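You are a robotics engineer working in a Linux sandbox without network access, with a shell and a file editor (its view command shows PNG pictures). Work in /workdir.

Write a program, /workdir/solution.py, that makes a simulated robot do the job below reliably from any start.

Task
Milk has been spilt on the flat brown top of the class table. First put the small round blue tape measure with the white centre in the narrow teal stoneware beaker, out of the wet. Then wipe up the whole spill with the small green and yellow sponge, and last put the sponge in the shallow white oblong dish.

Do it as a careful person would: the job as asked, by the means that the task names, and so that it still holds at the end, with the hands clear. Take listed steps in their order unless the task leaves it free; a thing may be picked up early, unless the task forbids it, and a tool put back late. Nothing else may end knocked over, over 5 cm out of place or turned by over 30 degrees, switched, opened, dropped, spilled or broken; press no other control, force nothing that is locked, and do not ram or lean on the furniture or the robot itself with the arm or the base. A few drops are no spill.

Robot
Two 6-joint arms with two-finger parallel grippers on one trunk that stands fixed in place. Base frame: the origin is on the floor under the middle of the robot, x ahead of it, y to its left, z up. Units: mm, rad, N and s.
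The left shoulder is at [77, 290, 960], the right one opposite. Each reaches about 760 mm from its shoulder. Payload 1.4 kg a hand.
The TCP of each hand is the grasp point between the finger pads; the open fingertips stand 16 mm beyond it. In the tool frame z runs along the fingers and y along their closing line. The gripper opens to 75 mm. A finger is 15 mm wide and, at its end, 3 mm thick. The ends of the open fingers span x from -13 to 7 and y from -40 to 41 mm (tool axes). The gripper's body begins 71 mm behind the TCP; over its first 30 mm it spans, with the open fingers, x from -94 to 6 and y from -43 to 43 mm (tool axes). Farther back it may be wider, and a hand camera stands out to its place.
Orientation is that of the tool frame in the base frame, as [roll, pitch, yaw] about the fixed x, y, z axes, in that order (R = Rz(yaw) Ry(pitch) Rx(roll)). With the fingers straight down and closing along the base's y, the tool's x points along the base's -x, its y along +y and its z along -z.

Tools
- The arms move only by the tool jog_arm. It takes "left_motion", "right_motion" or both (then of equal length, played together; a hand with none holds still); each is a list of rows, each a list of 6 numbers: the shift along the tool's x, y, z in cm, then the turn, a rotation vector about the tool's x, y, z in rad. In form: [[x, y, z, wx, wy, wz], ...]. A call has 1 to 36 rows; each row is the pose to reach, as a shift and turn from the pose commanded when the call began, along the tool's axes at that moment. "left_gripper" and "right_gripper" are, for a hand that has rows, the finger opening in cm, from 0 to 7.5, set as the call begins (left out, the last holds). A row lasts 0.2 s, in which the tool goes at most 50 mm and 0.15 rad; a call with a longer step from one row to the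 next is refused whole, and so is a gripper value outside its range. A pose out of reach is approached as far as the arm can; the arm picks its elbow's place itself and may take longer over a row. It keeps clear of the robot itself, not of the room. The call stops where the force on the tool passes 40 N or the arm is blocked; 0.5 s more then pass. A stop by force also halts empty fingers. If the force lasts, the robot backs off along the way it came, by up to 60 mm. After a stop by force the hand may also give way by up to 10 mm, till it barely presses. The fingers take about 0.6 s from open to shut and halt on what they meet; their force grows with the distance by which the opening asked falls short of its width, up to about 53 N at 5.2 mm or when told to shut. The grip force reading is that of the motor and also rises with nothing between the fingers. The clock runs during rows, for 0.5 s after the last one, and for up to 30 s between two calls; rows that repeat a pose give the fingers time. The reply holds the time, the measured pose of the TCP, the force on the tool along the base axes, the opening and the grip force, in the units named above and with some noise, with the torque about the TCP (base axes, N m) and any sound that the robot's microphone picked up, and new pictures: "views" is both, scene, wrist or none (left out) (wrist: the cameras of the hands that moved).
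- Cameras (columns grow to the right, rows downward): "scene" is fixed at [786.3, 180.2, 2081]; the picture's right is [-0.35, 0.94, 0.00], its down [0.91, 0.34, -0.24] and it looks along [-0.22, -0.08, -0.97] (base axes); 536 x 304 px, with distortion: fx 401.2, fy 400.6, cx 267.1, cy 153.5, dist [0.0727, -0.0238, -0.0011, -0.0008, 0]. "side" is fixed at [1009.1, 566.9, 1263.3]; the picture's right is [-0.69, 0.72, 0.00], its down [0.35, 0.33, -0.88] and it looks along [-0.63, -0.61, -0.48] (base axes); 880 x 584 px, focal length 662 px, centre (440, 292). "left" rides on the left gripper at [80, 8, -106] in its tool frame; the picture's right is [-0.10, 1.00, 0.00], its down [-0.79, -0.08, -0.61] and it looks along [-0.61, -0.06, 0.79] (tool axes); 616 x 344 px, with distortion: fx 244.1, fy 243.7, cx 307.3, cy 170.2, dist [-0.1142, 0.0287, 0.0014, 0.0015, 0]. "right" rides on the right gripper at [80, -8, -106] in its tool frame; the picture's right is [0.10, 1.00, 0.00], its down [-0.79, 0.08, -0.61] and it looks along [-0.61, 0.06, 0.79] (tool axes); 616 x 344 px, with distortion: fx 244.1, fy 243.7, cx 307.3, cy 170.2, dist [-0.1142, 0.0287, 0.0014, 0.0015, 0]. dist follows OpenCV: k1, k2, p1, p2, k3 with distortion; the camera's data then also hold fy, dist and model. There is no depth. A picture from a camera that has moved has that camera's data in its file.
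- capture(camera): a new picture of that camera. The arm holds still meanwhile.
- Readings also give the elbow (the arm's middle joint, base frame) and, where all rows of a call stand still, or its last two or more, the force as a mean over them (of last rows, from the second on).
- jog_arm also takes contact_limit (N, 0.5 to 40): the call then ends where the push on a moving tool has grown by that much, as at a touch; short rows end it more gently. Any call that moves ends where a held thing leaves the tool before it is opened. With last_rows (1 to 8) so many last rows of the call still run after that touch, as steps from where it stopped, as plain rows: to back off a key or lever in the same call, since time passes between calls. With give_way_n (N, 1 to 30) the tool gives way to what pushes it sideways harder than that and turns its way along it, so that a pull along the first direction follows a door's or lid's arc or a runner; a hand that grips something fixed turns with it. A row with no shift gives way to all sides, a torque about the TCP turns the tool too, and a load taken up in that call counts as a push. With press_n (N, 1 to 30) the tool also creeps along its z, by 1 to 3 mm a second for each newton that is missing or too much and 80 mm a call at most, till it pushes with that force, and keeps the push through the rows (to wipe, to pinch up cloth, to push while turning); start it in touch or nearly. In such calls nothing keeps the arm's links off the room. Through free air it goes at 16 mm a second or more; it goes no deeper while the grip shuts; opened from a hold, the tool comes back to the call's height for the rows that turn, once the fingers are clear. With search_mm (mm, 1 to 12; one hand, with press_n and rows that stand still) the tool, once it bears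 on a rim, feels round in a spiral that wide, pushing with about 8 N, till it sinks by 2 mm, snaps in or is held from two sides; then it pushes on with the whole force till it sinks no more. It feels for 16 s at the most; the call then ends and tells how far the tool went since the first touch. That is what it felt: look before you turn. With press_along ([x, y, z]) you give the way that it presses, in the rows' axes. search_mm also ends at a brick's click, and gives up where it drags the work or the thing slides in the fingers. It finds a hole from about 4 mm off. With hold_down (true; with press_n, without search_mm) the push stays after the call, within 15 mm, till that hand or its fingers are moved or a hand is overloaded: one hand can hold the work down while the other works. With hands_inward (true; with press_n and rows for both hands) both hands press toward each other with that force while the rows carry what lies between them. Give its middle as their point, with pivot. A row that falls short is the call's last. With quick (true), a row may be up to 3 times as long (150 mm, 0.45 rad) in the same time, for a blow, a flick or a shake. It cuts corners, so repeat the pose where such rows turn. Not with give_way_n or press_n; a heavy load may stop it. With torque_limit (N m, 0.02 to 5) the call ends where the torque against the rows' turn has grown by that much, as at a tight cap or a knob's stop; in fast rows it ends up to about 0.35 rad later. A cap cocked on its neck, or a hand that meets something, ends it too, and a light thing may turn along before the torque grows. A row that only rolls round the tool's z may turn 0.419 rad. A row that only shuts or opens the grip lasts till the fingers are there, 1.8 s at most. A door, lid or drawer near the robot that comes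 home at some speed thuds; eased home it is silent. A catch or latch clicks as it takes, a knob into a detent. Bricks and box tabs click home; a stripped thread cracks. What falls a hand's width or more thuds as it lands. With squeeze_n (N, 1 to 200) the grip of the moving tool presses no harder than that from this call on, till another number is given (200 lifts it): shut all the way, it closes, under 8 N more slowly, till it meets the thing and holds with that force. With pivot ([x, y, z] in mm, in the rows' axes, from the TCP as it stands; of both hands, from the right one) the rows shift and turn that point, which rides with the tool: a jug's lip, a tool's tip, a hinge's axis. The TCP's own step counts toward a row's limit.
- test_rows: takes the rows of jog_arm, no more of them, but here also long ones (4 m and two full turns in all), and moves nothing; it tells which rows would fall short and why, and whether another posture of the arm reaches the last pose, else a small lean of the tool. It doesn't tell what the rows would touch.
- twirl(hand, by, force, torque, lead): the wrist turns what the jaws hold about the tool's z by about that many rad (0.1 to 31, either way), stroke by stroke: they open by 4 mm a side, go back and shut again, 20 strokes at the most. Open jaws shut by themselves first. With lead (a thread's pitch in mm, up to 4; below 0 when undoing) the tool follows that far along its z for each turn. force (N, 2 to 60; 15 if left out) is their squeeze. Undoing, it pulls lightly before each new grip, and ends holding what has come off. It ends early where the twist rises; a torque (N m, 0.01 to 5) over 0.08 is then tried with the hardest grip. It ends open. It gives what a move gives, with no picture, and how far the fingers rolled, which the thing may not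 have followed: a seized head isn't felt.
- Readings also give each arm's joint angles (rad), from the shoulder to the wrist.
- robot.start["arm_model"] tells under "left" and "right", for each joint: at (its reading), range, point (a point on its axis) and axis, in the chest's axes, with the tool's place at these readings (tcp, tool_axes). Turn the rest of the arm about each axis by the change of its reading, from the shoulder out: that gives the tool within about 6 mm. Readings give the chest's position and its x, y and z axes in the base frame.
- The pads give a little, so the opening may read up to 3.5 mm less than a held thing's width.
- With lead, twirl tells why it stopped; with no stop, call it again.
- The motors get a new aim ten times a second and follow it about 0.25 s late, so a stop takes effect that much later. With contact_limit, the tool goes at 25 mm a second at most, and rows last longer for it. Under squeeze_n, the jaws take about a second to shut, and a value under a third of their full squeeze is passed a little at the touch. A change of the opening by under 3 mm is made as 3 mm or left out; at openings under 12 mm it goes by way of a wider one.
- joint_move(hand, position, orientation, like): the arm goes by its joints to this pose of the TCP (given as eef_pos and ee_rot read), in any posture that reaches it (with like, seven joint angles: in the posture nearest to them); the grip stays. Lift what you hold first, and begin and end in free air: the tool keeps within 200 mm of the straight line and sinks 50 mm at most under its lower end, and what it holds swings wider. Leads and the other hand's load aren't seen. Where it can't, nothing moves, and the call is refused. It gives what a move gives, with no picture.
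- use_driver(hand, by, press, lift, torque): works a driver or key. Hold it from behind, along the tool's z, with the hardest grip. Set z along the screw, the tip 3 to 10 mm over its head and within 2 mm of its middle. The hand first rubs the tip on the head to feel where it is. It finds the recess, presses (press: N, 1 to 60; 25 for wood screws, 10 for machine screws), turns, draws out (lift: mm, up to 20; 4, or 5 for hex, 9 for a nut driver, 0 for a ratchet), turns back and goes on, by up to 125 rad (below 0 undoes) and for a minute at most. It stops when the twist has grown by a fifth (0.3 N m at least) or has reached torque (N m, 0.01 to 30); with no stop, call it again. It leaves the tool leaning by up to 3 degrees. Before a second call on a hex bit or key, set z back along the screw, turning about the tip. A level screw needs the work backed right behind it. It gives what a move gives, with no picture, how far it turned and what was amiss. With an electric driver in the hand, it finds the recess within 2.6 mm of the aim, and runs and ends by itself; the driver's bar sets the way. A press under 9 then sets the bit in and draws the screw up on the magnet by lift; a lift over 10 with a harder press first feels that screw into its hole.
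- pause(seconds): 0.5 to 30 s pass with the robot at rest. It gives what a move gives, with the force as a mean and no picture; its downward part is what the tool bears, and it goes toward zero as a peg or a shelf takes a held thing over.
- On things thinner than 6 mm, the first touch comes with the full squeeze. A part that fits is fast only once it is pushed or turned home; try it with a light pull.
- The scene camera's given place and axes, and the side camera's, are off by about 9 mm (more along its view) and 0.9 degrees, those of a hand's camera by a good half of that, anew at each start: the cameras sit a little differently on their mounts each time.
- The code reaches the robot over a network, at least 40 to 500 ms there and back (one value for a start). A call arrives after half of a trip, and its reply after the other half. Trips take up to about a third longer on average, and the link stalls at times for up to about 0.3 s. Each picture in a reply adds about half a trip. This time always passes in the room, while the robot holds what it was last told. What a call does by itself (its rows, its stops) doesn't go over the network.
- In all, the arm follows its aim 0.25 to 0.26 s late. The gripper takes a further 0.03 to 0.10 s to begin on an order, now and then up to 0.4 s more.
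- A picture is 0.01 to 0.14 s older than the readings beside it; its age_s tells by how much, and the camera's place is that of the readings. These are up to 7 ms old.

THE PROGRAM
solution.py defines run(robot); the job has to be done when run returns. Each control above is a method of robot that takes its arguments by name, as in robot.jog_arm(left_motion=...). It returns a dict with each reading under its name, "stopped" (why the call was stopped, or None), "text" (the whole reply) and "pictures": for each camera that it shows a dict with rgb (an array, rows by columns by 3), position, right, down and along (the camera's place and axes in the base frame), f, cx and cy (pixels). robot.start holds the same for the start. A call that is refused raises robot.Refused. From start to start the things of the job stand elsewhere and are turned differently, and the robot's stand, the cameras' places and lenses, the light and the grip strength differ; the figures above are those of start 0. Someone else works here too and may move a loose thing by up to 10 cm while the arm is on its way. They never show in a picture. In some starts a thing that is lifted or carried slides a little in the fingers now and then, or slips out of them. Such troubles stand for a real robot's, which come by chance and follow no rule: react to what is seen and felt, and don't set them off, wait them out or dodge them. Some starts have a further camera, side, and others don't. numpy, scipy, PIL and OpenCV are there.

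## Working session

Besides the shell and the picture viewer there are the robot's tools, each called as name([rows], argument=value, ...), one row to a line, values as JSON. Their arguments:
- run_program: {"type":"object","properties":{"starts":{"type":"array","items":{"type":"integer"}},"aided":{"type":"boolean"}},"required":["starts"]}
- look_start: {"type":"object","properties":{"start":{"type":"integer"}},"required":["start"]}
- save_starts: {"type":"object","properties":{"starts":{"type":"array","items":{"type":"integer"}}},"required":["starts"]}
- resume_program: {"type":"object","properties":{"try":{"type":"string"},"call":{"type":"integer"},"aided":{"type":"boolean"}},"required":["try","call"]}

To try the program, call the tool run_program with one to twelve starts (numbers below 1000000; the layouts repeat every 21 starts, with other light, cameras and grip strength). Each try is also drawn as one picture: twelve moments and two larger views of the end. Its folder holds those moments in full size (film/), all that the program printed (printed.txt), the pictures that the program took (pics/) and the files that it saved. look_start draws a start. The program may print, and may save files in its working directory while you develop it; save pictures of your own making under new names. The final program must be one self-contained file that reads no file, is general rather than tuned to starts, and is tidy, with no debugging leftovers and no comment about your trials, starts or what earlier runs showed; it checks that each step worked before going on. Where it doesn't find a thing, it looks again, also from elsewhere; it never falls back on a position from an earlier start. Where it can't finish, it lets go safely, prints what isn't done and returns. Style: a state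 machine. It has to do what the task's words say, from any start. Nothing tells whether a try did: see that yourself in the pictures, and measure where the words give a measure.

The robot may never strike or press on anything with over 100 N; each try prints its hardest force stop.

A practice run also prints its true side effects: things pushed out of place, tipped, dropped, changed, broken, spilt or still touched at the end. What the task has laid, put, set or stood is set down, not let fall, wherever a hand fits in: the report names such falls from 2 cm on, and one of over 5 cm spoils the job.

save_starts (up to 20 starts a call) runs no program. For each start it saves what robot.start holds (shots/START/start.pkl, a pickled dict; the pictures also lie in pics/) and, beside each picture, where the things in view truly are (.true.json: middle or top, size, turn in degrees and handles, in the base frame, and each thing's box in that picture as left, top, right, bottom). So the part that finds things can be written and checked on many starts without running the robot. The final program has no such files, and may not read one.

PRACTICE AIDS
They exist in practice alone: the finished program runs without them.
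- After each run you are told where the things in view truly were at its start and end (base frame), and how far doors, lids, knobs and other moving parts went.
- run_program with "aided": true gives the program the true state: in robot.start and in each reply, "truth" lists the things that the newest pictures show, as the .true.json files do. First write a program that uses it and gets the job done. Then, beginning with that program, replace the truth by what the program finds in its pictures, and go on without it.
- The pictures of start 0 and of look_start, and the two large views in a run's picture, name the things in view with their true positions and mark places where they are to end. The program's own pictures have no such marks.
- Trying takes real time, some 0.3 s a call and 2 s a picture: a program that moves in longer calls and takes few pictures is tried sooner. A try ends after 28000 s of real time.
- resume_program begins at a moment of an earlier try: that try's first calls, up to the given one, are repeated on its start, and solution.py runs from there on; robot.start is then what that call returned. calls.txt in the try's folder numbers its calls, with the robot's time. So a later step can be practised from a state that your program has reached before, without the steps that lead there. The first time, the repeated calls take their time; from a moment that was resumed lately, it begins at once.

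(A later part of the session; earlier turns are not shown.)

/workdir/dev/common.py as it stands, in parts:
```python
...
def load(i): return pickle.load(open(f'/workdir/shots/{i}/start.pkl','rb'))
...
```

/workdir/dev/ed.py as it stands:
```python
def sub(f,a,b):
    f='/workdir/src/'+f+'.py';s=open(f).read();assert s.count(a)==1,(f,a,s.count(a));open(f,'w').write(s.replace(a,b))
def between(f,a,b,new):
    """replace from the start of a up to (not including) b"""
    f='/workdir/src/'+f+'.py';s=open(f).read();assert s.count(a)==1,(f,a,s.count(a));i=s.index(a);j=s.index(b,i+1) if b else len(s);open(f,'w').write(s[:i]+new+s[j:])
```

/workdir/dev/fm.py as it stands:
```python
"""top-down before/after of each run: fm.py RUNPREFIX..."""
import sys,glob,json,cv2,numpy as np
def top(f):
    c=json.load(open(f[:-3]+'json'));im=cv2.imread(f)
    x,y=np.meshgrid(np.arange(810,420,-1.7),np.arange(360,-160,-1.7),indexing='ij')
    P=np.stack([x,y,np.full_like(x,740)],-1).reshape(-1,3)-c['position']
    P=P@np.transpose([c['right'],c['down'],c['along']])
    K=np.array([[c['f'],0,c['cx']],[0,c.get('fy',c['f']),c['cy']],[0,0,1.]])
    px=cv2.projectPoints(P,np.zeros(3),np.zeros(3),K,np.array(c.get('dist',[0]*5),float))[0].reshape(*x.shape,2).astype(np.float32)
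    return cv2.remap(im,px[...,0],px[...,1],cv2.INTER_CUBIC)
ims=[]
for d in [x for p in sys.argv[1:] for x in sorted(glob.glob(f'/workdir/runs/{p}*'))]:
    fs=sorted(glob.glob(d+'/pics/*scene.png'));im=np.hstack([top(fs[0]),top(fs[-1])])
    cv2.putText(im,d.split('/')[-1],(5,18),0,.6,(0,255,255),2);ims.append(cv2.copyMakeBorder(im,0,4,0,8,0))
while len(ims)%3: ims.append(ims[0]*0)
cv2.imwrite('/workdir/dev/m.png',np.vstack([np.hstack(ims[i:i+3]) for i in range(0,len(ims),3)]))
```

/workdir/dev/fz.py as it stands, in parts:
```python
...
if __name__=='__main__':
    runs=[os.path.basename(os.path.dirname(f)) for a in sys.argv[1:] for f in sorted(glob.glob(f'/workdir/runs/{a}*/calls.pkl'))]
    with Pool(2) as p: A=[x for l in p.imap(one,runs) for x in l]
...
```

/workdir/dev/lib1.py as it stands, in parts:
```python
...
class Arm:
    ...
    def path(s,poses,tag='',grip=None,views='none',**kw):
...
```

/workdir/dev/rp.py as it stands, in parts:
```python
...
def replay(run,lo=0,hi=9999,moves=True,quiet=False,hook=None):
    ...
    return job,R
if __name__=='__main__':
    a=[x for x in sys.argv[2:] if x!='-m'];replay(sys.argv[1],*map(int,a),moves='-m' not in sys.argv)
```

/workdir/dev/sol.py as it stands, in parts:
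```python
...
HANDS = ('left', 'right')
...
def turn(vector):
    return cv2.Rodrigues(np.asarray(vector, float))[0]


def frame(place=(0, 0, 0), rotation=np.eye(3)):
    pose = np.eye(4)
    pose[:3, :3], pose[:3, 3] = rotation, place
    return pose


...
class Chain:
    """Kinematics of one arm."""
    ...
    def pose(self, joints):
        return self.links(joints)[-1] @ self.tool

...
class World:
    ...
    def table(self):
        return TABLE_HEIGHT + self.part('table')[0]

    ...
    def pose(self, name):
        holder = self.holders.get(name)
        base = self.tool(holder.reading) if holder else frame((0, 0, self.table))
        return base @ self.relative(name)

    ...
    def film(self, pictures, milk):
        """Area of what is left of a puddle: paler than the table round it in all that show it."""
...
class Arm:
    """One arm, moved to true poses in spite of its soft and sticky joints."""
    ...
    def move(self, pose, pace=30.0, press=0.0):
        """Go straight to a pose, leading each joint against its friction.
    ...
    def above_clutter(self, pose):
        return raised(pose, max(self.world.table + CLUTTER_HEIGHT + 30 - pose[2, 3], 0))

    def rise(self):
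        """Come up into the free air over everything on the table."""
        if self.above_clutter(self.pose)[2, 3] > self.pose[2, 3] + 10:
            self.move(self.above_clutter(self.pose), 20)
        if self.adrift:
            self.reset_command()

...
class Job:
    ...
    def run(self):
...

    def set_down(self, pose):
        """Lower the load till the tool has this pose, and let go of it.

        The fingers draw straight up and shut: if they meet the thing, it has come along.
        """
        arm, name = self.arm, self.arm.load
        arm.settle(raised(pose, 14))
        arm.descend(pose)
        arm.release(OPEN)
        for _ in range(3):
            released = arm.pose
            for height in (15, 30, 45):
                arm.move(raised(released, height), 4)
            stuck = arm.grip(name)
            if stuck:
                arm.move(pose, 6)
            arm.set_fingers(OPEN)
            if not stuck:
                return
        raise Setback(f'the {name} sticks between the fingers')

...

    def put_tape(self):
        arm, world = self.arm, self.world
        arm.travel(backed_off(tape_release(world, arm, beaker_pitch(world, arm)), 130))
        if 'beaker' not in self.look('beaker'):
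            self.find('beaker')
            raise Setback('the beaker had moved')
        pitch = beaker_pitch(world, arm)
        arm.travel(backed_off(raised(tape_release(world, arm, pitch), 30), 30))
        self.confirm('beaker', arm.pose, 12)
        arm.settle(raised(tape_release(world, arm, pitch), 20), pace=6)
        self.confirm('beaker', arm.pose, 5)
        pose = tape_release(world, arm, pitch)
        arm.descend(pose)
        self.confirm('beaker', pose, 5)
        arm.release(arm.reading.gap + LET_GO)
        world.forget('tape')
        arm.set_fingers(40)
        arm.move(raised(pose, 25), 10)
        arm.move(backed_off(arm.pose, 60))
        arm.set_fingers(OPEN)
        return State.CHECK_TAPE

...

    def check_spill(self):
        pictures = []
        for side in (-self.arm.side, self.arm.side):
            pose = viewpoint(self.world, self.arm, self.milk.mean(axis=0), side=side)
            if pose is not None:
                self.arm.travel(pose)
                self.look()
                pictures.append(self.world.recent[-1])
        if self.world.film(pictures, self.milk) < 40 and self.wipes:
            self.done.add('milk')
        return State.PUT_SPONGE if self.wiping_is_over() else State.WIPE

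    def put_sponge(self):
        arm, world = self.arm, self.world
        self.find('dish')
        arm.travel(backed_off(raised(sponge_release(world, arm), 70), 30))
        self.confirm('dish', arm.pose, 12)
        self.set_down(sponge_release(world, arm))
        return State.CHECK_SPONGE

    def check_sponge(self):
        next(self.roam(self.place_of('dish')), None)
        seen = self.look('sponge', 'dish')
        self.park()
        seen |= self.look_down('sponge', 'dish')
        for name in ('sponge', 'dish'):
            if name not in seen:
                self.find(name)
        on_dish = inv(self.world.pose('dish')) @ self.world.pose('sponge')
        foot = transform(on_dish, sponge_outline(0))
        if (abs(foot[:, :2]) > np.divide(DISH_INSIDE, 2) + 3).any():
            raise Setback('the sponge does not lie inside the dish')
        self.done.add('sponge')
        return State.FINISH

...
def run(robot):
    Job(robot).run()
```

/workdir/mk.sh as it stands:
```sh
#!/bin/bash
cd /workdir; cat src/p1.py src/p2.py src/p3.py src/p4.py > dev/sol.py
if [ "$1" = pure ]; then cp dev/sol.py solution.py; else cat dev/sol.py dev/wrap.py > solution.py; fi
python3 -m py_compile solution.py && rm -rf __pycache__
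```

resume_program(try="032_start2015", call=24, aided=true)

```text
start 2015: the program ran to its end; ended at 44 s after 0 calls; force stops 0; side effects: tape coil is still touched; sponge was laid on the spill, not wiped over it; picture: runs/033_start2015/film.png
truly, at the start (base frame, mm): tape measure middle [404.0, -177.0, 748.0], turned 93.0 degrees; stoneware beaker middle [650.0, -50.0, 783.0], turned 0.0 degrees; sponge middle [510.0, 70.0, 756.0]; wool soap dish top [710.0, 100.0, 746.0], turned 0.0 degrees; cotton reel middle [479.0, -67.0, 763.0], turned -25.0 degrees; marker pen middle [585.0, -73.0, 749.0], turned -60.0 degrees
truly, at the end (base frame, mm): tape measure middle [634.0, -54.0, 854.0], turned 110.0 degrees; stoneware beaker middle [650.0, -50.0, 783.0], turned 0.0 degrees; sponge middle [510.0, 70.0, 756.0]; wool soap dish top [710.0, 100.0, 746.0], turned 0.0 degrees; marker pen middle [585.0, -73.0, 749.0], turned -60.0 degrees; yarn ball middle [674.0, -175.0, 780.0], turned 10.0 degrees; yarn ball middle [775.0, -84.0, 780.0], turned -20.0 degrees; cotton reel middle [479.0, -67.0, 763.0], turned -25.0 degrees; punch needle pack middle [552.0, -211.0, 752.0], turned -35.0 degrees; wool soap dish middle [710.0, 100.0, 748.0], turned 0.0 degrees; yarn ball middle [699.0, -285.0, 780.0], turned -15.0 degrees; yarn ball middle [895.0, -165.0, 780.0], turned -10.0 degrees; yarn ball middle [841.0, -269.0, 780.0], turned -20.0 degrees; yarn ball middle [970.0, -48.0, 780.0], turned -15.0 degrees; yarn ball middle [969.0, 110.0, 780.0], turned 25.0 degrees; straw mobile middle [989.0, -179.0, 1013.0], turned to 0.0 degrees (shut -90.0, open 90.0)
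truly, parts that move: straw mobile turns from -90 (shut) to 90 (open) degrees: 0 at the start, 0 to 0 on the way, 0 at the end
time: 43.9
right_eef_pos: [635.1, -58.7, 837.5]
right_ee_rot: [-3.133, 0.595, -2.749]
right_ft_force: [2.1, 1.5, -0.7]
right_moment: [-0.03, 0.11, 0.07]
right_finger_gap: 50.8
right_grasp_force: 26.1
right_joint angles: [0.4, 1.321, 0.0, 0.346, 0.88, 1.583, 0.005]
right_elbow: [314.0, -192.0, 1024.9]
right joints allow a turn about the tool's z of: [2.094, -2.094]
```

resume_program(try="032_start2015", call=25, aided=true)

```text
start 2015: the program ran to its end; ended at 48 s after 0 calls; force stops 0; side effects: tape coil is still touched; sponge was laid on the spill, not wiped over it; picture: runs/034_start2015/film.png
truly, at the start (base frame, mm): tape measure middle [404.0, -177.0, 748.0], turned 93.0 degrees; stoneware beaker middle [650.0, -50.0, 783.0], turned 0.0 degrees; sponge middle [510.0, 70.0, 756.0]; wool soap dish top [710.0, 100.0, 746.0], turned 0.0 degrees; cotton reel middle [479.0, -67.0, 763.0], turned -25.0 degrees; marker pen middle [585.0, -73.0, 749.0], turned -60.0 degrees
truly, at the end (base frame, mm): tape measure middle [507.0, -109.0, 851.0], turned 110.0 degrees; stoneware beaker middle [650.0, -50.0, 783.0], turned 0.0 degrees; sponge middle [510.0, 70.0, 756.0]; wool soap dish top [710.0, 100.0, 746.0], turned 0.0 degrees; cotton reel middle [479.0, -67.0, 763.0], turned -25.0 degrees; marker pen middle [585.0, -73.0, 749.0], turned -60.0 degrees; punch needle pack middle [552.0, -211.0, 752.0], turned -35.0 degrees; yarn ball middle [674.0, -175.0, 780.0], turned 10.0 degrees; yarn ball middle [699.0, -285.0, 780.0], turned -15.0 degrees; yarn ball middle [775.0, -84.0, 780.0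], turned -20.0 degrees; wool soap dish middle [710.0, 100.0, 748.0], turned 0.0 degrees; yarn ball middle [841.0, -269.0, 780.0], turned -20.0 degrees; yarn ball middle [895.0, -165.0, 780.0], turned -10.0 degrees; stacking chair middle [463.0, 150.0, 414.0], turned 90.0 degrees
truly, parts that move: straw mobile turns from -90 (shut) to 90 (open) degrees: 0 at the start, 0 to 0 on the way, 0 at the end
time: 47.6
right_eef_pos: [552.3, -96.4, 902.7]
right_ee_rot: [-3.133, 0.693, -2.753]
right_ft_force: [-6.7, -1.8, -2.5]
right_moment: [0.04, -0.06, 0.03]
right_finger_gap: 50.8
right_grasp_force: 26.1
right_joint angles: [0.396, 0.599, 0.0, 1.461, 0.389, 1.583, 0.003]
right_elbow: [216.0, -235.0, 1177.9]
right joints allow a turn about the tool's z of: [2.094, -2.094]
stops so far: 1
stopped in row 13 (right hand): the arm was blocked; the commanded pose is now the measured one
```

```bash
cd /workdir && cp dev/final_b.py solution.py && cmp solution.py runs/032_start2015/solution.py && echo restored
```

```text
restored
```

```bash
cd /workdir && python3 - <<'E'
import cv2, numpy as np
a=[cv2.imread(f'runs/{r}_start2015/film.png') for r in ('033','034')]
cv2.imwrite('dev/s2015b.png',np.vstack([x[-390:] for x in a]))
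print([x.shape for x in a])
E
cat runs/034_start2015/calls.txt | tail -4; ls runs/032_start2015/film
```

```text
[(1000, 1280, 3), (1000, 1280, 3)]
22 40.6 s jog_arm
23 42.0 s jog_arm
24 43.9 s jog_arm
25 47.6 s jog_arm
00_0s.png
01_18s.png
02_36s.png
03_55s.png
04_74s.png
05_83s.png
06_101s.png
07_121s.png
08_146s.png
09_174s.png
10_205s.png
11_225s.png
```

View /workdir/dev/s2015b.png

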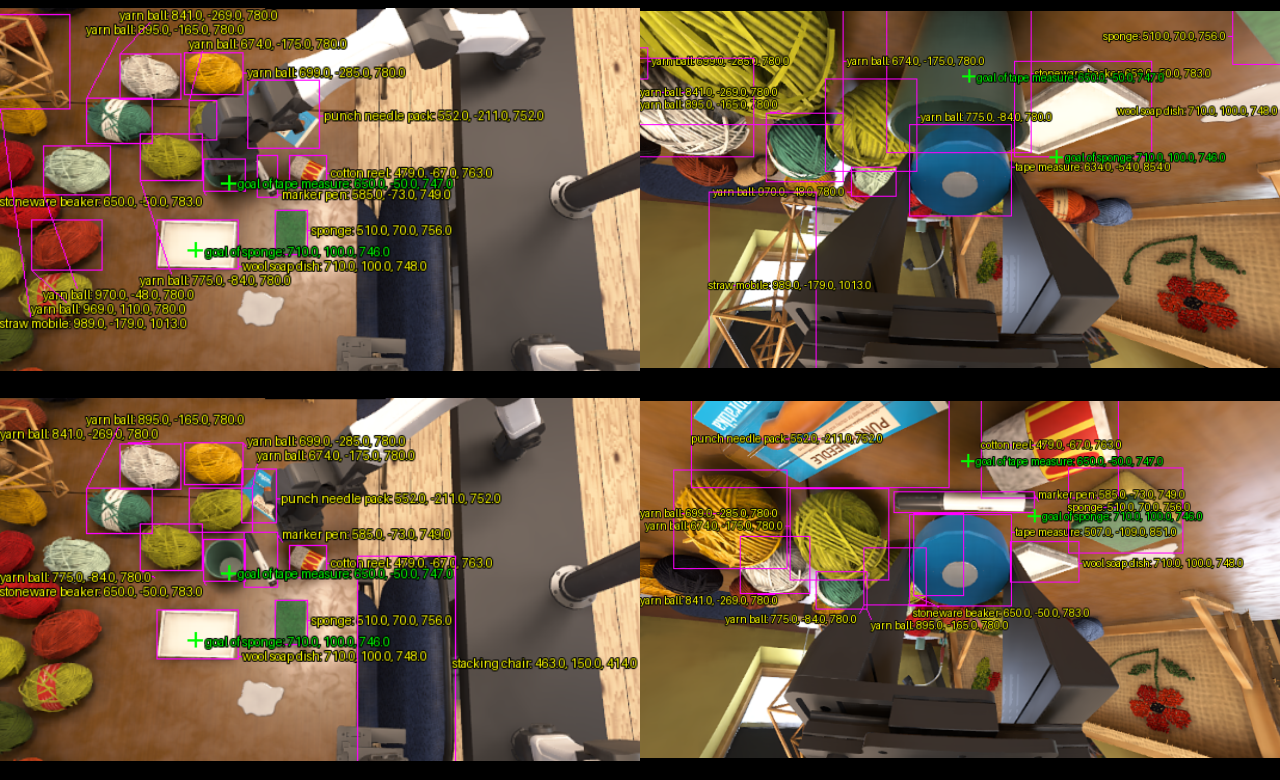

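```bash
cd /workdir && cat > dev/elb.py <<'E'
"""per run: calls at which an elbow is nearly straight, with the calling methods"""
import sys,glob,os,io,contextlib,inspect
sys.path.insert(0,'/workdir/dev')
from multiprocessing import Pool
import rp, sol
from sol import *
def one(run):
    out={};s0=Arm.send
    def send(self,poses,**o):
        r=s0(self,poses,**o)
        e=self.reading.joints[2]
        if e<0.62:
            fn=[f.function for f in inspect.stack(0)]
            k='>'.join(f for f in fn[::-1] if f in('put_tape','put_sponge','check_sponge','check_spill','wipe','recover','rise','travel','set_down','settle','descend','park'))
            out[k]=min(out.get(k,9),e)
        return r
    Arm.send=send
    with contextlib.redirect_stdout(io.StringIO()):
        try: rp.replay(run,quiet=True)
        except Exception as e: pass
    Arm.send=s0
    return run+' '+' '.join(f'{k}:{v:.2f}' for k,v in out.items())
if __name__=='__main__':
    runs=[os.path.basename(os.path.dirname(f)) for a in sys.argv[1:] for f in sorted(glob.glob(f'/workdir/runs/{a}*/calls.pkl'))]
    with Pool(2) as p:
        for l in p.imap(one,runs): print(l)
E
OMP_NUM_THREADS=1 python3 dev/elb.py 030
python3 - <<'E'
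import sys,glob,pickle; sys.path.insert(0,'/workdir/dev')
from sol import *
for h in HANDS:
    m=[]
    for f in sorted(glob.glob('/workdir/runs/0[123]*/calls.pkl'))[-36:]:
        L=pickle.load(open(f,'rb'))
        m.append(min(r[h+'_joint angles'][3] for n,k,r in L if isinstance(r,dict) and h+'_joint angles' in r))
    print(h,np.sort(m).round(2))
s=L[0][2];c=Chain(s['arm_model']['right'],frame(s['chest position'],np.transpose(s['chest axes'])))
for e in (0,.1,.2,.25,.3,.35,.4,.5,.65,.8):
    j=np.array([.4,1.3,e,.88,1.583,0]);p=c.pose(j)
    j2=j.copy();j2[3]+=.1;q=c.pose(j2);st=p@inv(q);w=np.linalg.lstsq(np.eye(3)-st[:3,:3],st[:3,3],rcond=1e-6)[0]
    j3=j.copy();j3[1]+=.1;st=p@inv(c.pose(j3));w0=np.linalg.lstsq(np.eye(3)-st[:3,:3],st[:3,3],rcond=1e-6)[0]
    print(e,round(norm(w-w0),1),end=' | ')
E
```

```text
030_start1004 check_sponge>travel>rise:0.56
030_start1017 check_sponge>travel>rise:0.52
030_start1020 check_sponge>travel>rise:0.51
left [0.33 0.43 0.44 0.46 0.47 0.47 0.48 0.48 0.48 0.5  0.5  0.51 0.51 0.51
 0.52 0.52 0.52 0.53 0.53 0.54 0.54 0.54 0.56 0.56 0.56 0.57 0.57 0.58
 0.59 0.61 0.62 0.62 0.68 0.68 0.85 1.52]
right [0.58 0.58 0.6  0.6  0.62 0.62 0.62 0.63 0.63 0.64 0.64 0.64 0.65 0.67
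 0.67 0.67 0.68 0.68 0.68 0.69 0.69 0.69 0.7  0.7  0.7  0.7  0.7  0.71
 0.72 0.73 0.73 0.73 0.73 0.74 0.74 1.04]
0 512.5 | 0.1 515.0 | 0.2 516.1 | 0.25 516.2 | 0.3 516.0 | 0.35 515.5 | 0.4 514.6 | 0.5 511.9 | 0.65 505.4 | 0.8 496.2 | 
```

```bash
cd /workdir && python3 - <<'E'
import sys; sys.path.insert(0,'dev')
from ed import *
import subprocess
def where(t): return subprocess.run(['grep','-lF',t,*[f'src/p{i}.py' for i in (1,2,3,4)]],capture_output=True,text=True).stdout.split()[0][4:6]
sub(where('def rise'),'''        """Come up into the free air over everything on the table."""
        if self.above_clutter(self.pose)[2, 3] > self.pose[2, 3] + 10:
            self.move(self.above_clutter(self.pose), 20)
''','''        """Come up over everything on the table, leaning forward as far as the reach asks for."""
        above = self.above_clutter(self.pose)
        if above[2, 3] > self.pose[2, 3] + 10:
            leaning = (above @ frame(rotation=turn([0, -lean, 0])) for lean in radians(range(15)))
            self.move(next(filter(self.reaches, leaning), above), 20)
''')
E
./mk.sh && diff dev/final_b.py dev/sol.py; awk 'length>100' dev/sol.py | wc -l
```

```text
829,831c829,833
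<         """Come up into the free air over everything on the table."""
<         if self.above_clutter(self.pose)[2, 3] > self.pose[2, 3] + 10:
<             self.move(self.above_clutter(self.pose), 20)
---
>         """Come up over everything on the table, leaning forward as far as the reach asks for."""
>         above = self.above_clutter(self.pose)
>         if above[2, 3] > self.pose[2, 3] + 10:
>             leaning = (above @ frame(rotation=turn([0, -lean, 0])) for lean in radians(range(15)))
>             self.move(next(filter(self.reaches, leaning), above), 20)
0
```

run_program(starts=[2015,2002,1020], aided=true)

```text
start 2015: the program ran to its end; ended at 193 s after 92 calls; force stops 0; side effects: none; picture: runs/035_start2015/film.png
truly, at the start (base frame, mm): tape measure middle [404.0, -177.0, 748.0], turned 93.0 degrees; stoneware beaker middle [650.0, -50.0, 783.0], turned 0.0 degrees; sponge middle [510.0, 70.0, 756.0]; wool soap dish top [710.0, 100.0, 746.0], turned 0.0 degrees; cotton reel middle [479.0, -67.0, 763.0], turned -25.0 degrees; marker pen middle [585.0, -73.0, 749.0], turned -60.0 degrees
truly, at the end (base frame, mm): tape measure middle [650.0, -50.0, 761.0], turned 108.0 degrees; stoneware beaker middle [650.0, -50.0, 783.0], turned 0.0 degrees; sponge middle [712.0, 97.0, 762.0]; wool soap dish top [710.0, 100.0, 746.0], turned 0.0 degrees; punch needle pack middle [552.0, -211.0, 752.0], turned -35.0 degrees; cotton reel middle [479.0, -67.0, 763.0], turned -25.0 degrees; yarn ball middle [699.0, -285.0, 780.0], turned -15.0 degrees; marker pen middle [585.0, -73.0, 749.0], turned -60.0 degrees; yarn ball middle [674.0, -175.0, 780.0], turned 10.0 degrees
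truly, parts that move: straw mobile turns from -90 (shut) to 90 (open) degrees: 0 at the start, 0 to 0 on the way, 0 at the end
93 calls None

start 2002: the program ran to its end; ended at 194 s after 94 calls; force stops 0; side effects: none; picture: runs/035_start2002/film.png
truly, at the start (base frame, mm): tape measure middle [411.0, -158.0, 748.0], turned 11.0 degrees; stoneware beaker middle [650.0, -50.0, 783.0], turned 0.0 degrees; sponge middle [510.0, 70.0, 756.0]; wool soap dish top [710.0, 100.0, 746.0], turned 0.0 degrees; cotton reel middle [479.0, -67.0, 763.0], turned -25.0 degrees; punch needle pack middle [552.0, -211.0, 752.0], turned -35.0 degrees
truly, at the end (base frame, mm): tape measure middle [650.0, -50.0, 760.0], turned 22.0 degrees; stoneware beaker middle [650.0, -50.0, 783.0], turned 0.0 degrees; sponge middle [710.0, 96.0, 762.0]; wool soap dish top [710.0, 100.0, 746.0], turned 0.0 degrees; punch needle pack middle [552.0, -211.0, 752.0], turned -35.0 degrees; cotton reel middle [479.0, -67.0, 763.0], turned -25.0 degrees; yarn ball middle [699.0, -285.0, 780.0], turned -15.0 degrees; yarn ball middle [674.0, -175.0, 780.0], turned 10.0 degrees; marker pen middle [585.0, -73.0, 749.0], turned -60.0 degrees
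truly, parts that move: straw mobile turns from -90 (shut) to 90 (open) degrees: 0 at the start, 0 to 0 on the way, 0 at the end
95 calls None

start 1020: the program ran to its end; ended at 227 s after 108 calls; force stops 0; side effects: none; picture: runs/035_start1020/film.png
truly, at the start (base frame, mm): tape measure middle [395.0, -165.0, 748.0], turned 106.0 degrees; stoneware beaker middle [650.0, -50.0, 783.0], turned 0.0 degrees; sponge middle [510.0, 70.0, 756.0]; wool soap dish top [710.0, 100.0, 746.0], turned 0.0 degrees; cotton reel middle [479.0, -67.0, 763.0], turned -25.0 degrees; punch needle pack middle [552.0, -211.0, 752.0], turned -35.0 degrees; marker pen middle [585.0, -73.0, 749.0], turned -60.0 degrees
truly, at the end (base frame, mm): tape measure middle [650.0, -51.0, 759.0], turned 109.0 degrees; stoneware beaker middle [650.0, -50.0, 783.0], turned 2.0 degrees; sponge middle [704.0, 100.0, 762.0]; wool soap dish top [710.0, 100.0, 746.0], turned 0.0 degrees; punch needle pack middle [552.0, -211.0, 752.0], turned -35.0 degrees; cotton reel middle [479.0, -67.0, 763.0], turned -25.0 degrees; yarn ball middle [699.0, -285.0, 780.0], turned -15.0 degrees; yarn ball middle [674.0, -175.0, 780.0], turned 10.0 degrees; marker pen middle [585.0, -73.0, 749.0], turned -60.0 degrees
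truly, parts that move: straw mobile turns from -90 (shut) to 90 (open) degrees: 0 at the start, 0 to 0 on the way, 0 at the end
PUT_TAPE: the beaker is not seen where it was
109 calls None
```

```bash
cd /workdir && ./mk.sh pure; R=$(ls runs | tail -1 | cut -c1-3); echo $R; OMP_NUM_THREADS=1 python3 dev/elb.py $R; python3 dev/sum.py $R; echo; python3 dev/rp.py ${R}_start2015 14 36 | cut -c1-150
```

```text
035
035_start1020 
035_start2002 
035_start2015 put_tape>settle:0.60 put_tape:0.48 put_tape>descend:0.56

## 035_start1020 109 | 36 tape released at [650. -51. 759.] from [645. -53. 812.] | 98 sponge released at [704. 100. 762.] from [703. 100. 767.]
## 035_start2002 95 | 26 tape released at [650. -50. 760.] from [646. -50. 828.] | 84 sponge released at [710.  96. 762.] from [710.  96. 765.]
## 035_start2015 93 | 17 tape slid [ -5.  -2. -10.] gap 50.6 | 28 tape released at [650. -50. 761.] from [643. -52. 833.] | 82 sponge released at [712.  97. 762.] from [709.  97. 770.]
 14  22.3 r [ 417. -173.  754.] y5 p5 err [-2.1  0.7  1.3] [ 0.  1. -0.] gap 75.0 
 16  27.9 r [ 417. -172.  870.] y5 p5 err [-1.8 -0.6 -3.7] [-0.  0.  0.] gap 50.6 
 16 == PUT_TAPE
 17  30.6 r [571. -82. 927.] y23 p43 err [-3.6 -0.6 -2.9] [-0.  1.  0.] gap 50.6 
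 18    look r  |SP 0.4/1.00/1.0 [11.4  4.8 -1.4] |DI 1.0/0.81/1.0 [ 9.   5.6 -3.5] |BE 0.8/0.81/0.9 [10.8  5.5 -1.6] |TA 0.7/1.00/0.9 [15.9  5.9 -1.7]
 19  33.7 r [636. -55. 884.] y23 p43 err [-2.7 -1.6 -2.3] [-0.  0. -0.] gap 50.6 
 20    look r  |DI 1.0/0.79/0.9 [11.9  6.8 -4.1] |BE 0.6/0.78/1.0 [14.2  5.7 -2.2] |TA 0.7/1.00/0.9 [17.2  7.3 -2.2]
 21  38.5 r [659. -47. 851.] y23 p43 err [-3.  -1.2 -1.5] [-0.  1.  0.] gap 50.6 
 22  39.7 r [659. -47. 851.] y23 p43 err [-0.3  1.3 -2.6] [ 0.  0. -0.] gap 50.6 
 23  41.3 r [659. -47. 851.] y23 p43 err [ 0.9  0.6 -0.6] [ 0. -0.  0.] gap 50.6 
 24    look r  |di 1.0/0.49/0.8  |BE 0.5/0.77/1.0 [18.2  6.2 -2.6] |TA 0.7/1.00/0.9 [21.3  8.  -2.9]
 25  44.2 r [662. -47. 840.] y23 p43 err [0.6 0.5 8.8] [ 0. -1. -0.] gap 50.6 
 26  45.8 r [662. -47. 840.] y23 p43 err [-2.5 -0.7 -5. ] [-0.  1.  0.] gap 50.6 
 27    look r  |di 0.9/0.49/0.8  |BE 0.6/0.74/1.0 [19.2  6.  -2.7] |TA 0.7/0.78/0.9 [27.5 10.3 -1.1]
 30  51.0 r [662. -47. 856.] y23 p43 err [ -2.   -0.7 -11. ] [-0.  1.  0.] gap 39.6 
 31  53.0 r [624. -63. 890.] y23 p42 err [-3.2 -1.3 -5.7] [-0.  0.  0.] gap 39.6 
 32 == CHECK_TAPE
 33  59.0 r [ 330. -330.  977.] y-0 p0 err [1.7 1.7 0.2] [ 0. -0. -0.] gap 74.6 
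 34    look s  |SP 1.0/1.00/1.0 [14.7  6.2 -2.7] |DI 1.0/1.00/1.0 [13.4  7.1 -2.9] |BE 1.0/0.65/0.9 [18.1  6.  -3. ] |ta 1.0/0.65/0.9 
 34 == FIND_SPILL
 35    look s  |SP 1.0/1.00/1.0 [14.6  6.3 -2.8] |DI 1.0/1.00/1.0 [13.4  6.9 -2.9] |be 1.0/0.62/0.9 
 36    look l  |SP 0.7/0.98/1.0 [ 8.9 12.3 -3.3] |be 0.2/0.83/1.0 
```

```bash
cd /workdir && cmp solution.py dev/sol.py && cp solution.py dev/final_c.py && grep -c -i -E "truth|pickle|open\(" solution.py; wc -l solution.py
```

```text
0
1321 solution.py
```

run_program(starts=[3000,3001,3002,3003,3004,3005,3006,3007,3008,3009,3010,3011], aided=false)

```text
start 3000: the program ran to its end; ended at 210 s after 96 calls; force stops 0; side effects: none; picture: runs/036_start3000/film.png
truly, at the start (base frame, mm): tape measure middle [391.0, -172.0, 748.0], turned 94.0 degrees; stoneware beaker middle [650.0, -50.0, 783.0], turned 0.0 degrees; sponge middle [510.0, 70.0, 756.0]; wool soap dish top [710.0, 100.0, 746.0], turned 0.0 degrees; cotton reel middle [479.0, -67.0, 763.0], turned -25.0 degrees; punch needle pack middle [552.0, -211.0, 752.0], turned -35.0 degrees
truly, at the end (base frame, mm): tape measure middle [650.0, -51.0, 759.0], turned 99.0 degrees; stoneware beaker middle [650.0, -50.0, 783.0], turned 0.0 degrees; sponge middle [706.0, 98.0, 762.0]; wool soap dish top [710.0, 100.0, 746.0], turned 0.0 degrees; punch needle pack middle [552.0, -211.0, 752.0], turned -35.0 degrees; cotton reel middle [479.0, -67.0, 763.0], turned -25.0 degrees; yarn ball middle [699.0, -285.0, 780.0], turned -15.0 degrees; yarn ball middle [674.0, -175.0, 780.0], turned 10.0 degrees; marker pen middle [585.0, -73.0, 749.0], turned -60.0 degrees
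truly, parts that move: straw mobile turns from -90 (shut) to 90 (open) degrees: 0 at the start, 0 to 0 on the way, 0 at the end

start 3001: the program ran to its end; ended at 193 s after 91 calls; force stops 0; side effects: none; picture: runs/036_start3001/film.png
truly, at the start (base frame, mm): tape measure middle [395.0, -239.0, 748.0], turned 162.0 degrees; stoneware beaker middle [650.0, -100.0, 783.0], turned 0.0 degrees; sponge middle [510.0, 20.0, 756.0]; wool soap dish top [710.0, 50.0, 746.0], turned 0.0 degrees; cotton reel middle [479.0, -117.0, 763.0], turned -25.0 degrees; punch needle pack middle [552.0, -261.0, 752.0], turned -35.0 degrees
truly, at the end (base frame, mm): tape measure middle [650.0, -101.0, 758.0], turned 167.0 degrees; stoneware beaker middle [650.0, -100.0, 783.0], turned 0.0 degrees; sponge middle [702.0, 47.0, 762.0]; wool soap dish top [710.0, 50.0, 746.0], turned 0.0 degrees; punch needle pack middle [552.0, -261.0, 752.0], turned -35.0 degrees; cotton reel middle [479.0, -117.0, 763.0], turned -25.0 degrees; marker pen middle [585.0, -123.0, 749.0], turned -60.0 degrees; yarn ball middle [674.0, -225.0, 780.0], turned 10.0 degrees; yarn ball middle [699.0, -335.0, 780.0], turned -15.0 degrees
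truly, parts that move: straw mobile turns from -90 (shut) to 90 (open) degrees: 0 at the start, 0 to 0 on the way, 0 at the end

start 3002: the program ran to its end; ended at 222 s after 94 calls; force stops 0; side effects: none; picture: runs/036_start3002/film.png
truly, at the start (base frame, mm): tape measure middle [404.0, -177.0, 748.0], turned 93.0 degrees; stoneware beaker middle [650.0, -50.0, 783.0], turned 0.0 degrees; sponge middle [510.0, 70.0, 756.0]; wool soap dish top [710.0, 100.0, 746.0], turned 0.0 degrees; cotton reel middle [479.0, -67.0, 763.0], turned -25.0 degrees
truly, at the end (base frame, mm): tape measure middle [650.0, -51.0, 759.0], turned 137.0 degrees; stoneware beaker middle [650.0, -50.0, 783.0], turned 1.0 degrees; sponge middle [704.0, 99.0, 762.0]; wool soap dish top [710.0, 100.0, 746.0], turned 0.0 degrees; punch needle pack middle [552.0, -211.0, 752.0], turned -35.0 degrees; cotton reel middle [479.0, -67.0, 763.0], turned -25.0 degrees; yarn ball middle [699.0, -285.0, 780.0], turned -15.0 degrees; marker pen middle [585.0, -73.0, 749.0], turned -60.0 degrees; yarn ball middle [674.0, -175.0, 780.0], turned 10.0 degrees
truly, parts that move: straw mobile turns from -90 (shut) to 90 (open) degrees: 0 at the start, 0 to 0 on the way, 0 at the end

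start 3003: the program ran to its end; ended at 190 s after 91 calls; force stops 0; side effects: none; picture: runs/036_start3003/film.png
truly, at the start (base frame, mm): tape measure middle [394.0, -165.0, 748.0], turned -143.0 degrees; stoneware beaker middle [650.0, -50.0, 783.0], turned 0.0 degrees; sponge middle [510.0, 70.0, 756.0]; wool soap dish top [710.0, 100.0, 746.0], turned 0.0 degrees; cotton reel middle [479.0, -67.0, 763.0], turned -25.0 degrees; punch needle pack middle [552.0, -211.0, 752.0], turned -35.0 degrees; marker pen middle [585.0, -73.0, 749.0], turned -60.0 degrees
truly, at the end (base frame, mm): tape measure middle [650.0, -50.0, 760.0], turned -145.0 degrees; stoneware beaker middle [650.0, -50.0, 783.0], turned 0.0 degrees; sponge middle [702.0, 97.0, 762.0]; wool soap dish top [710.0, 100.0, 746.0], turned 0.0 degrees; punch needle pack middle [552.0, -211.0, 752.0], turned -35.0 degrees; cotton reel middle [479.0, -67.0, 763.0], turned -25.0 degrees; yarn ball middle [699.0, -285.0, 780.0], turned -15.0 degrees; yarn ball middle [674.0, -175.0, 780.0], turned 10.0 degrees; marker pen middle [585.0, -73.0, 749.0], turned -60.0 degrees
truly, parts that move: straw mobile turns from -90 (shut) to 90 (open) degrees: 0 at the start, 0 to 0 on the way, 0 at the end

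start 3004: the program ran to its end; ended at 195 s after 94 calls; force stops 0; side effects: none; picture: runs/036_start3004/film.png
truly, at the start (base frame, mm): tape measure middle [408.0, -194.0, 748.0], turned 111.0 degrees; stoneware beaker middle [650.0, -50.0, 783.0], turned 0.0 degrees; sponge middle [510.0, 70.0, 756.0]; wool soap dish top [710.0, 100.0, 746.0], turned 0.0 degrees; cotton reel middle [479.0, -67.0, 763.0], turned -25.0 degrees; punch needle pack middle [552.0, -211.0, 752.0], turned -35.0 degrees
truly, at the end (base frame, mm): tape measure middle [647.0, -53.0, 758.0], turned 118.0 degrees; stoneware beaker middle [648.0, -53.0, 783.0], turned -7.0 degrees; sponge middle [712.0, 98.0, 762.0]; wool soap dish top [710.0, 100.0, 746.0], turned 0.0 degrees; punch needle pack middle [552.0, -211.0, 752.0], turned -35.0 degrees; cotton reel middle [479.0, -67.0, 763.0], turned -25.0 degrees; yarn ball middle [699.0, -285.0, 780.0], turned -15.0 degrees; yarn ball middle [674.0, -175.0, 780.0], turned 10.0 degrees; marker pen middle [585.0, -73.0, 749.0], turned -60.0 degrees
truly, parts that move: straw mobile turns from -90 (shut) to 90 (open) degrees: 0 at the start, 0 to 0 on the way, 0 at the end

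start 3005: the program ran to its end; ended at 201 s after 91 calls; force stops 0; side effects: none; picture: runs/036_start3005/film.png
truly, at the start (base frame, mm): tape measure middle [416.0, -160.0, 748.0], turned -4.0 degrees; stoneware beaker middle [650.0, -50.0, 783.0], turned 0.0 degrees; sponge middle [510.0, 70.0, 756.0]; wool soap dish top [710.0, 100.0, 746.0], turned 0.0 degrees; cotton reel middle [479.0, -67.0, 763.0], turned -25.0 degrees; punch needle pack middle [552.0, -211.0, 752.0], turned -35.0 degrees; marker pen middle [585.0, -73.0, 749.0], turned -60.0 degrees; yarn ball middle [674.0, -175.0, 780.0], turned 10.0 degrees
truly, at the end (base frame, mm): tape measure middle [650.0, -50.0, 759.0], turned 13.0 degrees; stoneware beaker middle [650.0, -50.0, 783.0], turned 0.0 degrees; sponge middle [711.0, 98.0, 762.0]; wool soap dish top [710.0, 100.0, 746.0], turned 0.0 degrees; punch needle pack middle [552.0, -211.0, 752.0], turned -35.0 degrees; cotton reel middle [479.0, -67.0, 763.0], turned -25.0 degrees; yarn ball middle [699.0, -285.0, 780.0], turned -15.0 degrees; yarn ball middle [674.0, -175.0, 780.0], turned 10.0 degrees; marker pen middle [585.0, -73.0, 749.0], turned -60.0 degrees
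truly, parts that move: straw mobile turns from -90 (shut) to 90 (open) degrees: 0 at the start, 0 to 0 on the way, 0 at the end

start 3006: the program ran to its end; ended at 256 s after 119 calls; force stops 0; side effects: none; picture: runs/036_start3006/film.png
truly, at the start (base frame, mm): tape measure middle [398.0, -191.0, 748.0], turned -76.0 degrees; stoneware beaker middle [650.0, -50.0, 783.0], turned 0.0 degrees; sponge middle [510.0, 70.0, 756.0]; wool soap dish top [710.0, 100.0, 746.0], turned 0.0 degrees; cotton reel middle [479.0, -67.0, 763.0], turned -25.0 degrees; punch needle pack middle [552.0, -211.0, 752.0], turned -35.0 degrees
truly, at the end (base frame, mm): tape measure middle [650.0, -50.0, 759.0], turned -96.0 degrees; stoneware beaker middle [650.0, -50.0, 783.0], turned 0.0 degrees; sponge middle [709.0, 98.0, 762.0]; wool soap dish top [711.0, 100.0, 746.0], turned 0.0 degrees; punch needle pack middle [552.0, -211.0, 752.0], turned -35.0 degrees; cotton reel middle [479.0, -67.0, 763.0], turned -25.0 degrees; yarn ball middle [699.0, -285.0, 780.0], turned -15.0 degrees; yarn ball middle [674.0, -175.0, 780.0], turned 10.0 degrees; marker pen middle [585.0, -73.0, 749.0], turned -60.0 degrees
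truly, parts that move: straw mobile turns from -90 (shut) to 90 (open) degrees: 0 at the start, 0 to 0 on the way, 0 at the end
PICK_TAPE: the tape is not seen where it was
PICK_TAPE: the right arm stopped: stopped in row 8 (right hand): the held thing left the tool; the commanded pose is now the measured one

start 3007: the program ran to its end; ended at 229 s after 98 calls; force stops 0; side effects: none; picture: runs/036_start3007/film.png
truly, at the start (base frame, mm): tape measure middle [401.0, -163.0, 748.0], turned 119.0 degrees; stoneware beaker middle [650.0, -50.0, 783.0], turned 0.0 degrees; sponge middle [510.0, 70.0, 756.0]; wool soap dish top [710.0, 100.0, 746.0], turned 0.0 degrees; cotton reel middle [479.0, -67.0, 763.0], turned -25.0 degrees; punch needle pack middle [552.0, -211.0, 752.0], turned -35.0 degrees; marker pen middle [585.0, -73.0, 749.0], turned -60.0 degrees; yarn ball middle [674.0, -175.0, 780.0], turned 10.0 degrees
truly, at the end (base frame, mm): tape measure middle [649.0, -51.0, 760.0], turned 134.0 degrees; stoneware beaker middle [650.0, -51.0, 783.0], turned -3.0 degrees; sponge middle [704.0, 97.0, 762.0]; wool soap dish top [710.0, 100.0, 746.0], turned 0.0 degrees; punch needle pack middle [552.0, -211.0, 752.0], turned -35.0 degrees; cotton reel middle [479.0, -67.0, 763.0], turned -25.0 degrees; yarn ball middle [699.0, -285.0, 780.0], turned -15.0 degrees; yarn ball middle [674.0, -175.0, 780.0], turned 10.0 degrees; marker pen middle [585.0, -73.0, 749.0], turned -60.0 degrees
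truly, parts that move: straw mobile turns from -90 (shut) to 90 (open) degrees: 0 at the start, 0 to 0 on the way, 0 at the end

start 3008: the program ran to its end; ended at 186 s after 91 calls; force stops 0; side effects: none; picture: runs/036_start3008/film.png
truly, at the start (base frame, mm): tape measure middle [399.0, -163.0, 748.0], turned 75.0 degrees; stoneware beaker middle [650.0, -50.0, 783.0], turned 0.0 degrees; sponge middle [510.0, 70.0, 756.0]; wool soap dish top [710.0, 100.0, 746.0], turned 0.0 degrees; cotton reel middle [479.0, -67.0, 763.0], turned -25.0 degrees
truly, at the end (base frame, mm): tape measure middle [650.0, -50.0, 759.0], turned 93.0 degrees; stoneware beaker middle [650.0, -50.0, 783.0], turned 0.0 degrees; sponge middle [705.0, 95.0, 762.0]; wool soap dish top [710.0, 100.0, 746.0], turned 0.0 degrees; punch needle pack middle [552.0, -211.0, 752.0], turned -35.0 degrees; cotton reel middle [479.0, -67.0, 763.0], turned -25.0 degrees; yarn ball middle [699.0, -285.0, 780.0], turned -15.0 degrees; yarn ball middle [674.0, -175.0, 780.0], turned 10.0 degrees; marker pen middle [585.0, -73.0, 749.0], turned -60.0 degrees
truly, parts that move: straw mobile turns from -90 (shut) to 90 (open) degrees: 0 at the start, 0 to 0 on the way, 0 at the end

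start 3009: the program ran to its end; ended at 212 s after 101 calls; force stops 0; side effects: none; picture: runs/036_start3009/film.png
truly, at the start (base frame, mm): tape measure middle [396.0, -182.0, 748.0], turned -53.0 degrees; stoneware beaker middle [650.0, -50.0, 783.0], turned 0.0 degrees; sponge middle [510.0, 70.0, 756.0]; wool soap dish top [710.0, 100.0, 746.0], turned 0.0 degrees; cotton reel middle [479.0, -67.0, 763.0], turned -25.0 degrees; punch needle pack middle [552.0, -211.0, 752.0], turned -35.0 degrees
truly, at the end (base frame, mm): tape measure middle [650.0, -50.0, 760.0], turned -52.0 degrees; stoneware beaker middle [650.0, -50.0, 783.0], turned 0.0 degrees; sponge middle [709.0, 96.0, 762.0]; wool soap dish top [710.0, 100.0, 746.0], turned 0.0 degrees; punch needle pack middle [552.0, -211.0, 752.0], turned -35.0 degrees; cotton reel middle [479.0, -67.0, 763.0], turned -25.0 degrees; yarn ball middle [699.0, -285.0, 780.0], turned -15.0 degrees; yarn ball middle [674.0, -175.0, 780.0], turned 10.0 degrees; marker pen middle [585.0, -73.0, 749.0], turned -60.0 degrees
truly, parts that move: straw mobile turns from -90 (shut) to 90 (open) degrees: 0 at the start, 0 to 0 on the way, 0 at the end

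start 3010: the program ran to its end; ended at 195 s after 92 calls; force stops 0; side effects: none; picture: runs/036_start3010/film.png
truly, at the start (base frame, mm): tape measure middle [411.0, -158.0, 748.0], turned 11.0 degrees; stoneware beaker middle [650.0, -50.0, 783.0], turned 0.0 degrees; sponge middle [510.0, 70.0, 756.0]; wool soap dish top [710.0, 100.0, 746.0], turned 0.0 degrees; cotton reel middle [479.0, -67.0, 763.0], turned -25.0 degrees; punch needle pack middle [552.0, -211.0, 752.0], turned -35.0 degrees
truly, at the end (base frame, mm): tape measure middle [650.0, -50.0, 759.0], turned 43.0 degrees; stoneware beaker middle [650.0, -50.0, 783.0], turned 0.0 degrees; sponge middle [706.0, 97.0, 762.0]; wool soap dish top [710.0, 100.0, 746.0], turned 0.0 degrees; punch needle pack middle [552.0, -211.0, 752.0], turned -35.0 degrees; cotton reel middle [479.0, -67.0, 763.0], turned -25.0 degrees; yarn ball middle [699.0, -285.0, 780.0], turned -15.0 degrees; yarn ball middle [674.0, -175.0, 780.0], turned 10.0 degrees; marker pen middle [585.0, -73.0, 749.0], turned -60.0 degrees
truly, parts that move: straw mobile turns from -90 (shut) to 90 (open) degrees: 0 at the start, 0 to 0 on the way, 0 at the end

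start 3011: the program ran to its end; ended at 229 s after 89 calls; force stops 0; side effects: none; picture: runs/036_start3011/film.png
truly, at the start (base frame, mm): tape measure middle [396.0, -168.0, 748.0], turned -60.0 degrees; stoneware beaker middle [650.0, -50.0, 783.0], turned 0.0 degrees; sponge middle [510.0, 70.0, 756.0]; wool soap dish top [710.0, 100.0, 746.0], turned 0.0 degrees; cotton reel middle [479.0, -67.0, 763.0], turned -25.0 degrees; punch needle pack middle [552.0, -211.0, 752.0], turned -35.0 degrees; marker pen middle [585.0, -73.0, 749.0], turned -60.0 degrees
truly, at the end (base frame, mm): tape measure middle [650.0, -50.0, 760.0], turned -61.0 degrees; stoneware beaker middle [650.0, -50.0, 783.0], turned 0.0 degrees; sponge middle [713.0, 97.0, 762.0]; wool soap dish top [710.0, 100.0, 746.0], turned 0.0 degrees; punch needle pack middle [552.0, -211.0, 752.0], turned -35.0 degrees; cotton reel middle [479.0, -67.0, 763.0], turned -25.0 degrees; yarn ball middle [699.0, -285.0, 780.0], turned -15.0 degrees; yarn ball middle [674.0, -175.0, 780.0], turned 10.0 degrees; marker pen middle [585.0, -73.0, 749.0], turned -60.0 degrees
truly, parts that move: straw mobile turns from -90 (shut) to 90 (open) degrees: 0 at the start, 0 to 0 on the way, 0 at the end
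```

```bash
cd /workdir && R=$(ls runs | tail -1 | cut -c1-3); echo $R; python3 dev/fm.py $R && cp dev/m.png dev/m_c1.png
```

```text
036
```

View /workdir/dev/m_c1.png

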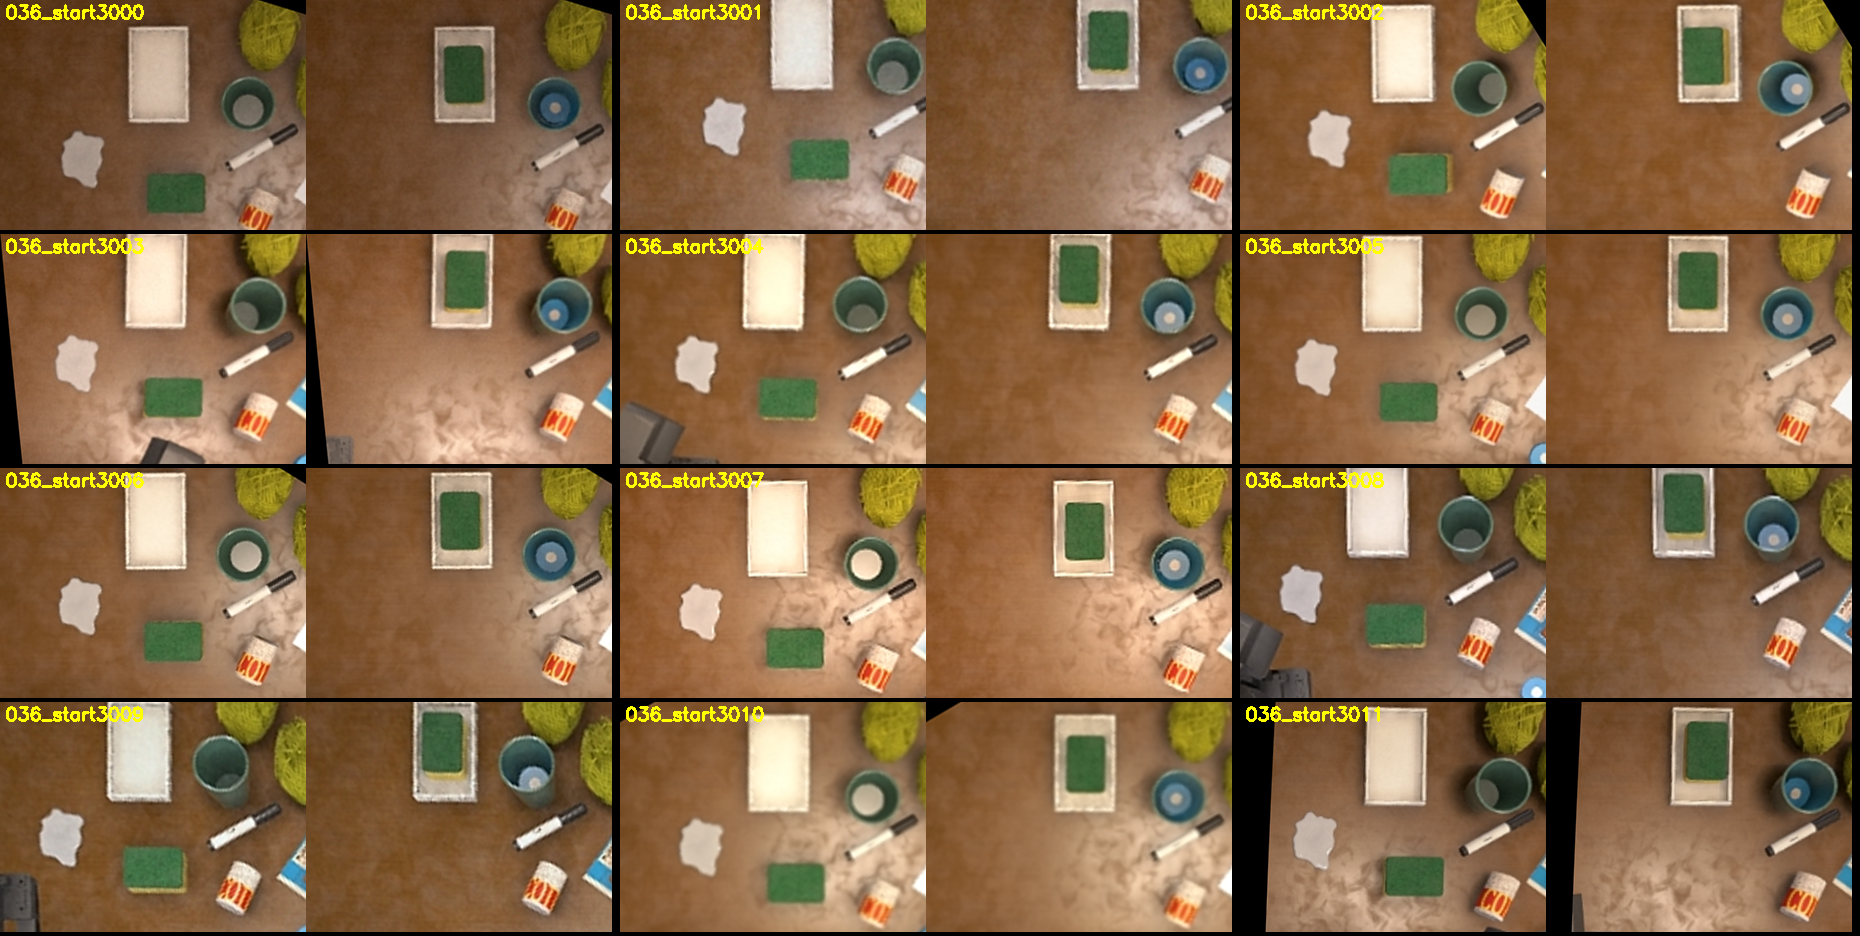

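```bash
cd /workdir && python3 - <<'E'
import cv2, numpy as np, glob
d='runs/036_start3006/pics/'
fs=sorted(f for f in glob.glob(d+'*_right.png'))
print([f[-13:-10] for f in fs]); print([f.split('/')[-1] for f in sorted(glob.glob(d+'*_scene.png'))])
ims=[]
for f in fs[1:16]:
    im=cv2.resize(cv2.imread(f),(308,172),interpolation=cv2.INTER_AREA); cv2.putText(im,f[-13:-10],(5,16),0,0.5,(0,255,255),2); ims.append(im)
ims+= [np.zeros_like(ims[0])]*(15-len(ims))
cv2.imwrite('dev/s3006.png',np.vstack([np.hstack(ims[i:i+5]) for i in range(0,15,5)]))
E
cmp solution.py runs/036_start3006/solution.py && cmp solution.py dev/final_c.py && echo "final file = tested file"
```

```text
['000', '004', '006', '009', '012', '018', '021', '023', '026', '029', '041', '044', '046', '049', '051', '056', '059', '062', '065']
['000_scene.png', '016_scene.png', '039_scene.png', '075_scene.png', '076_scene.png', '150_scene.png']
final file = tested file
```

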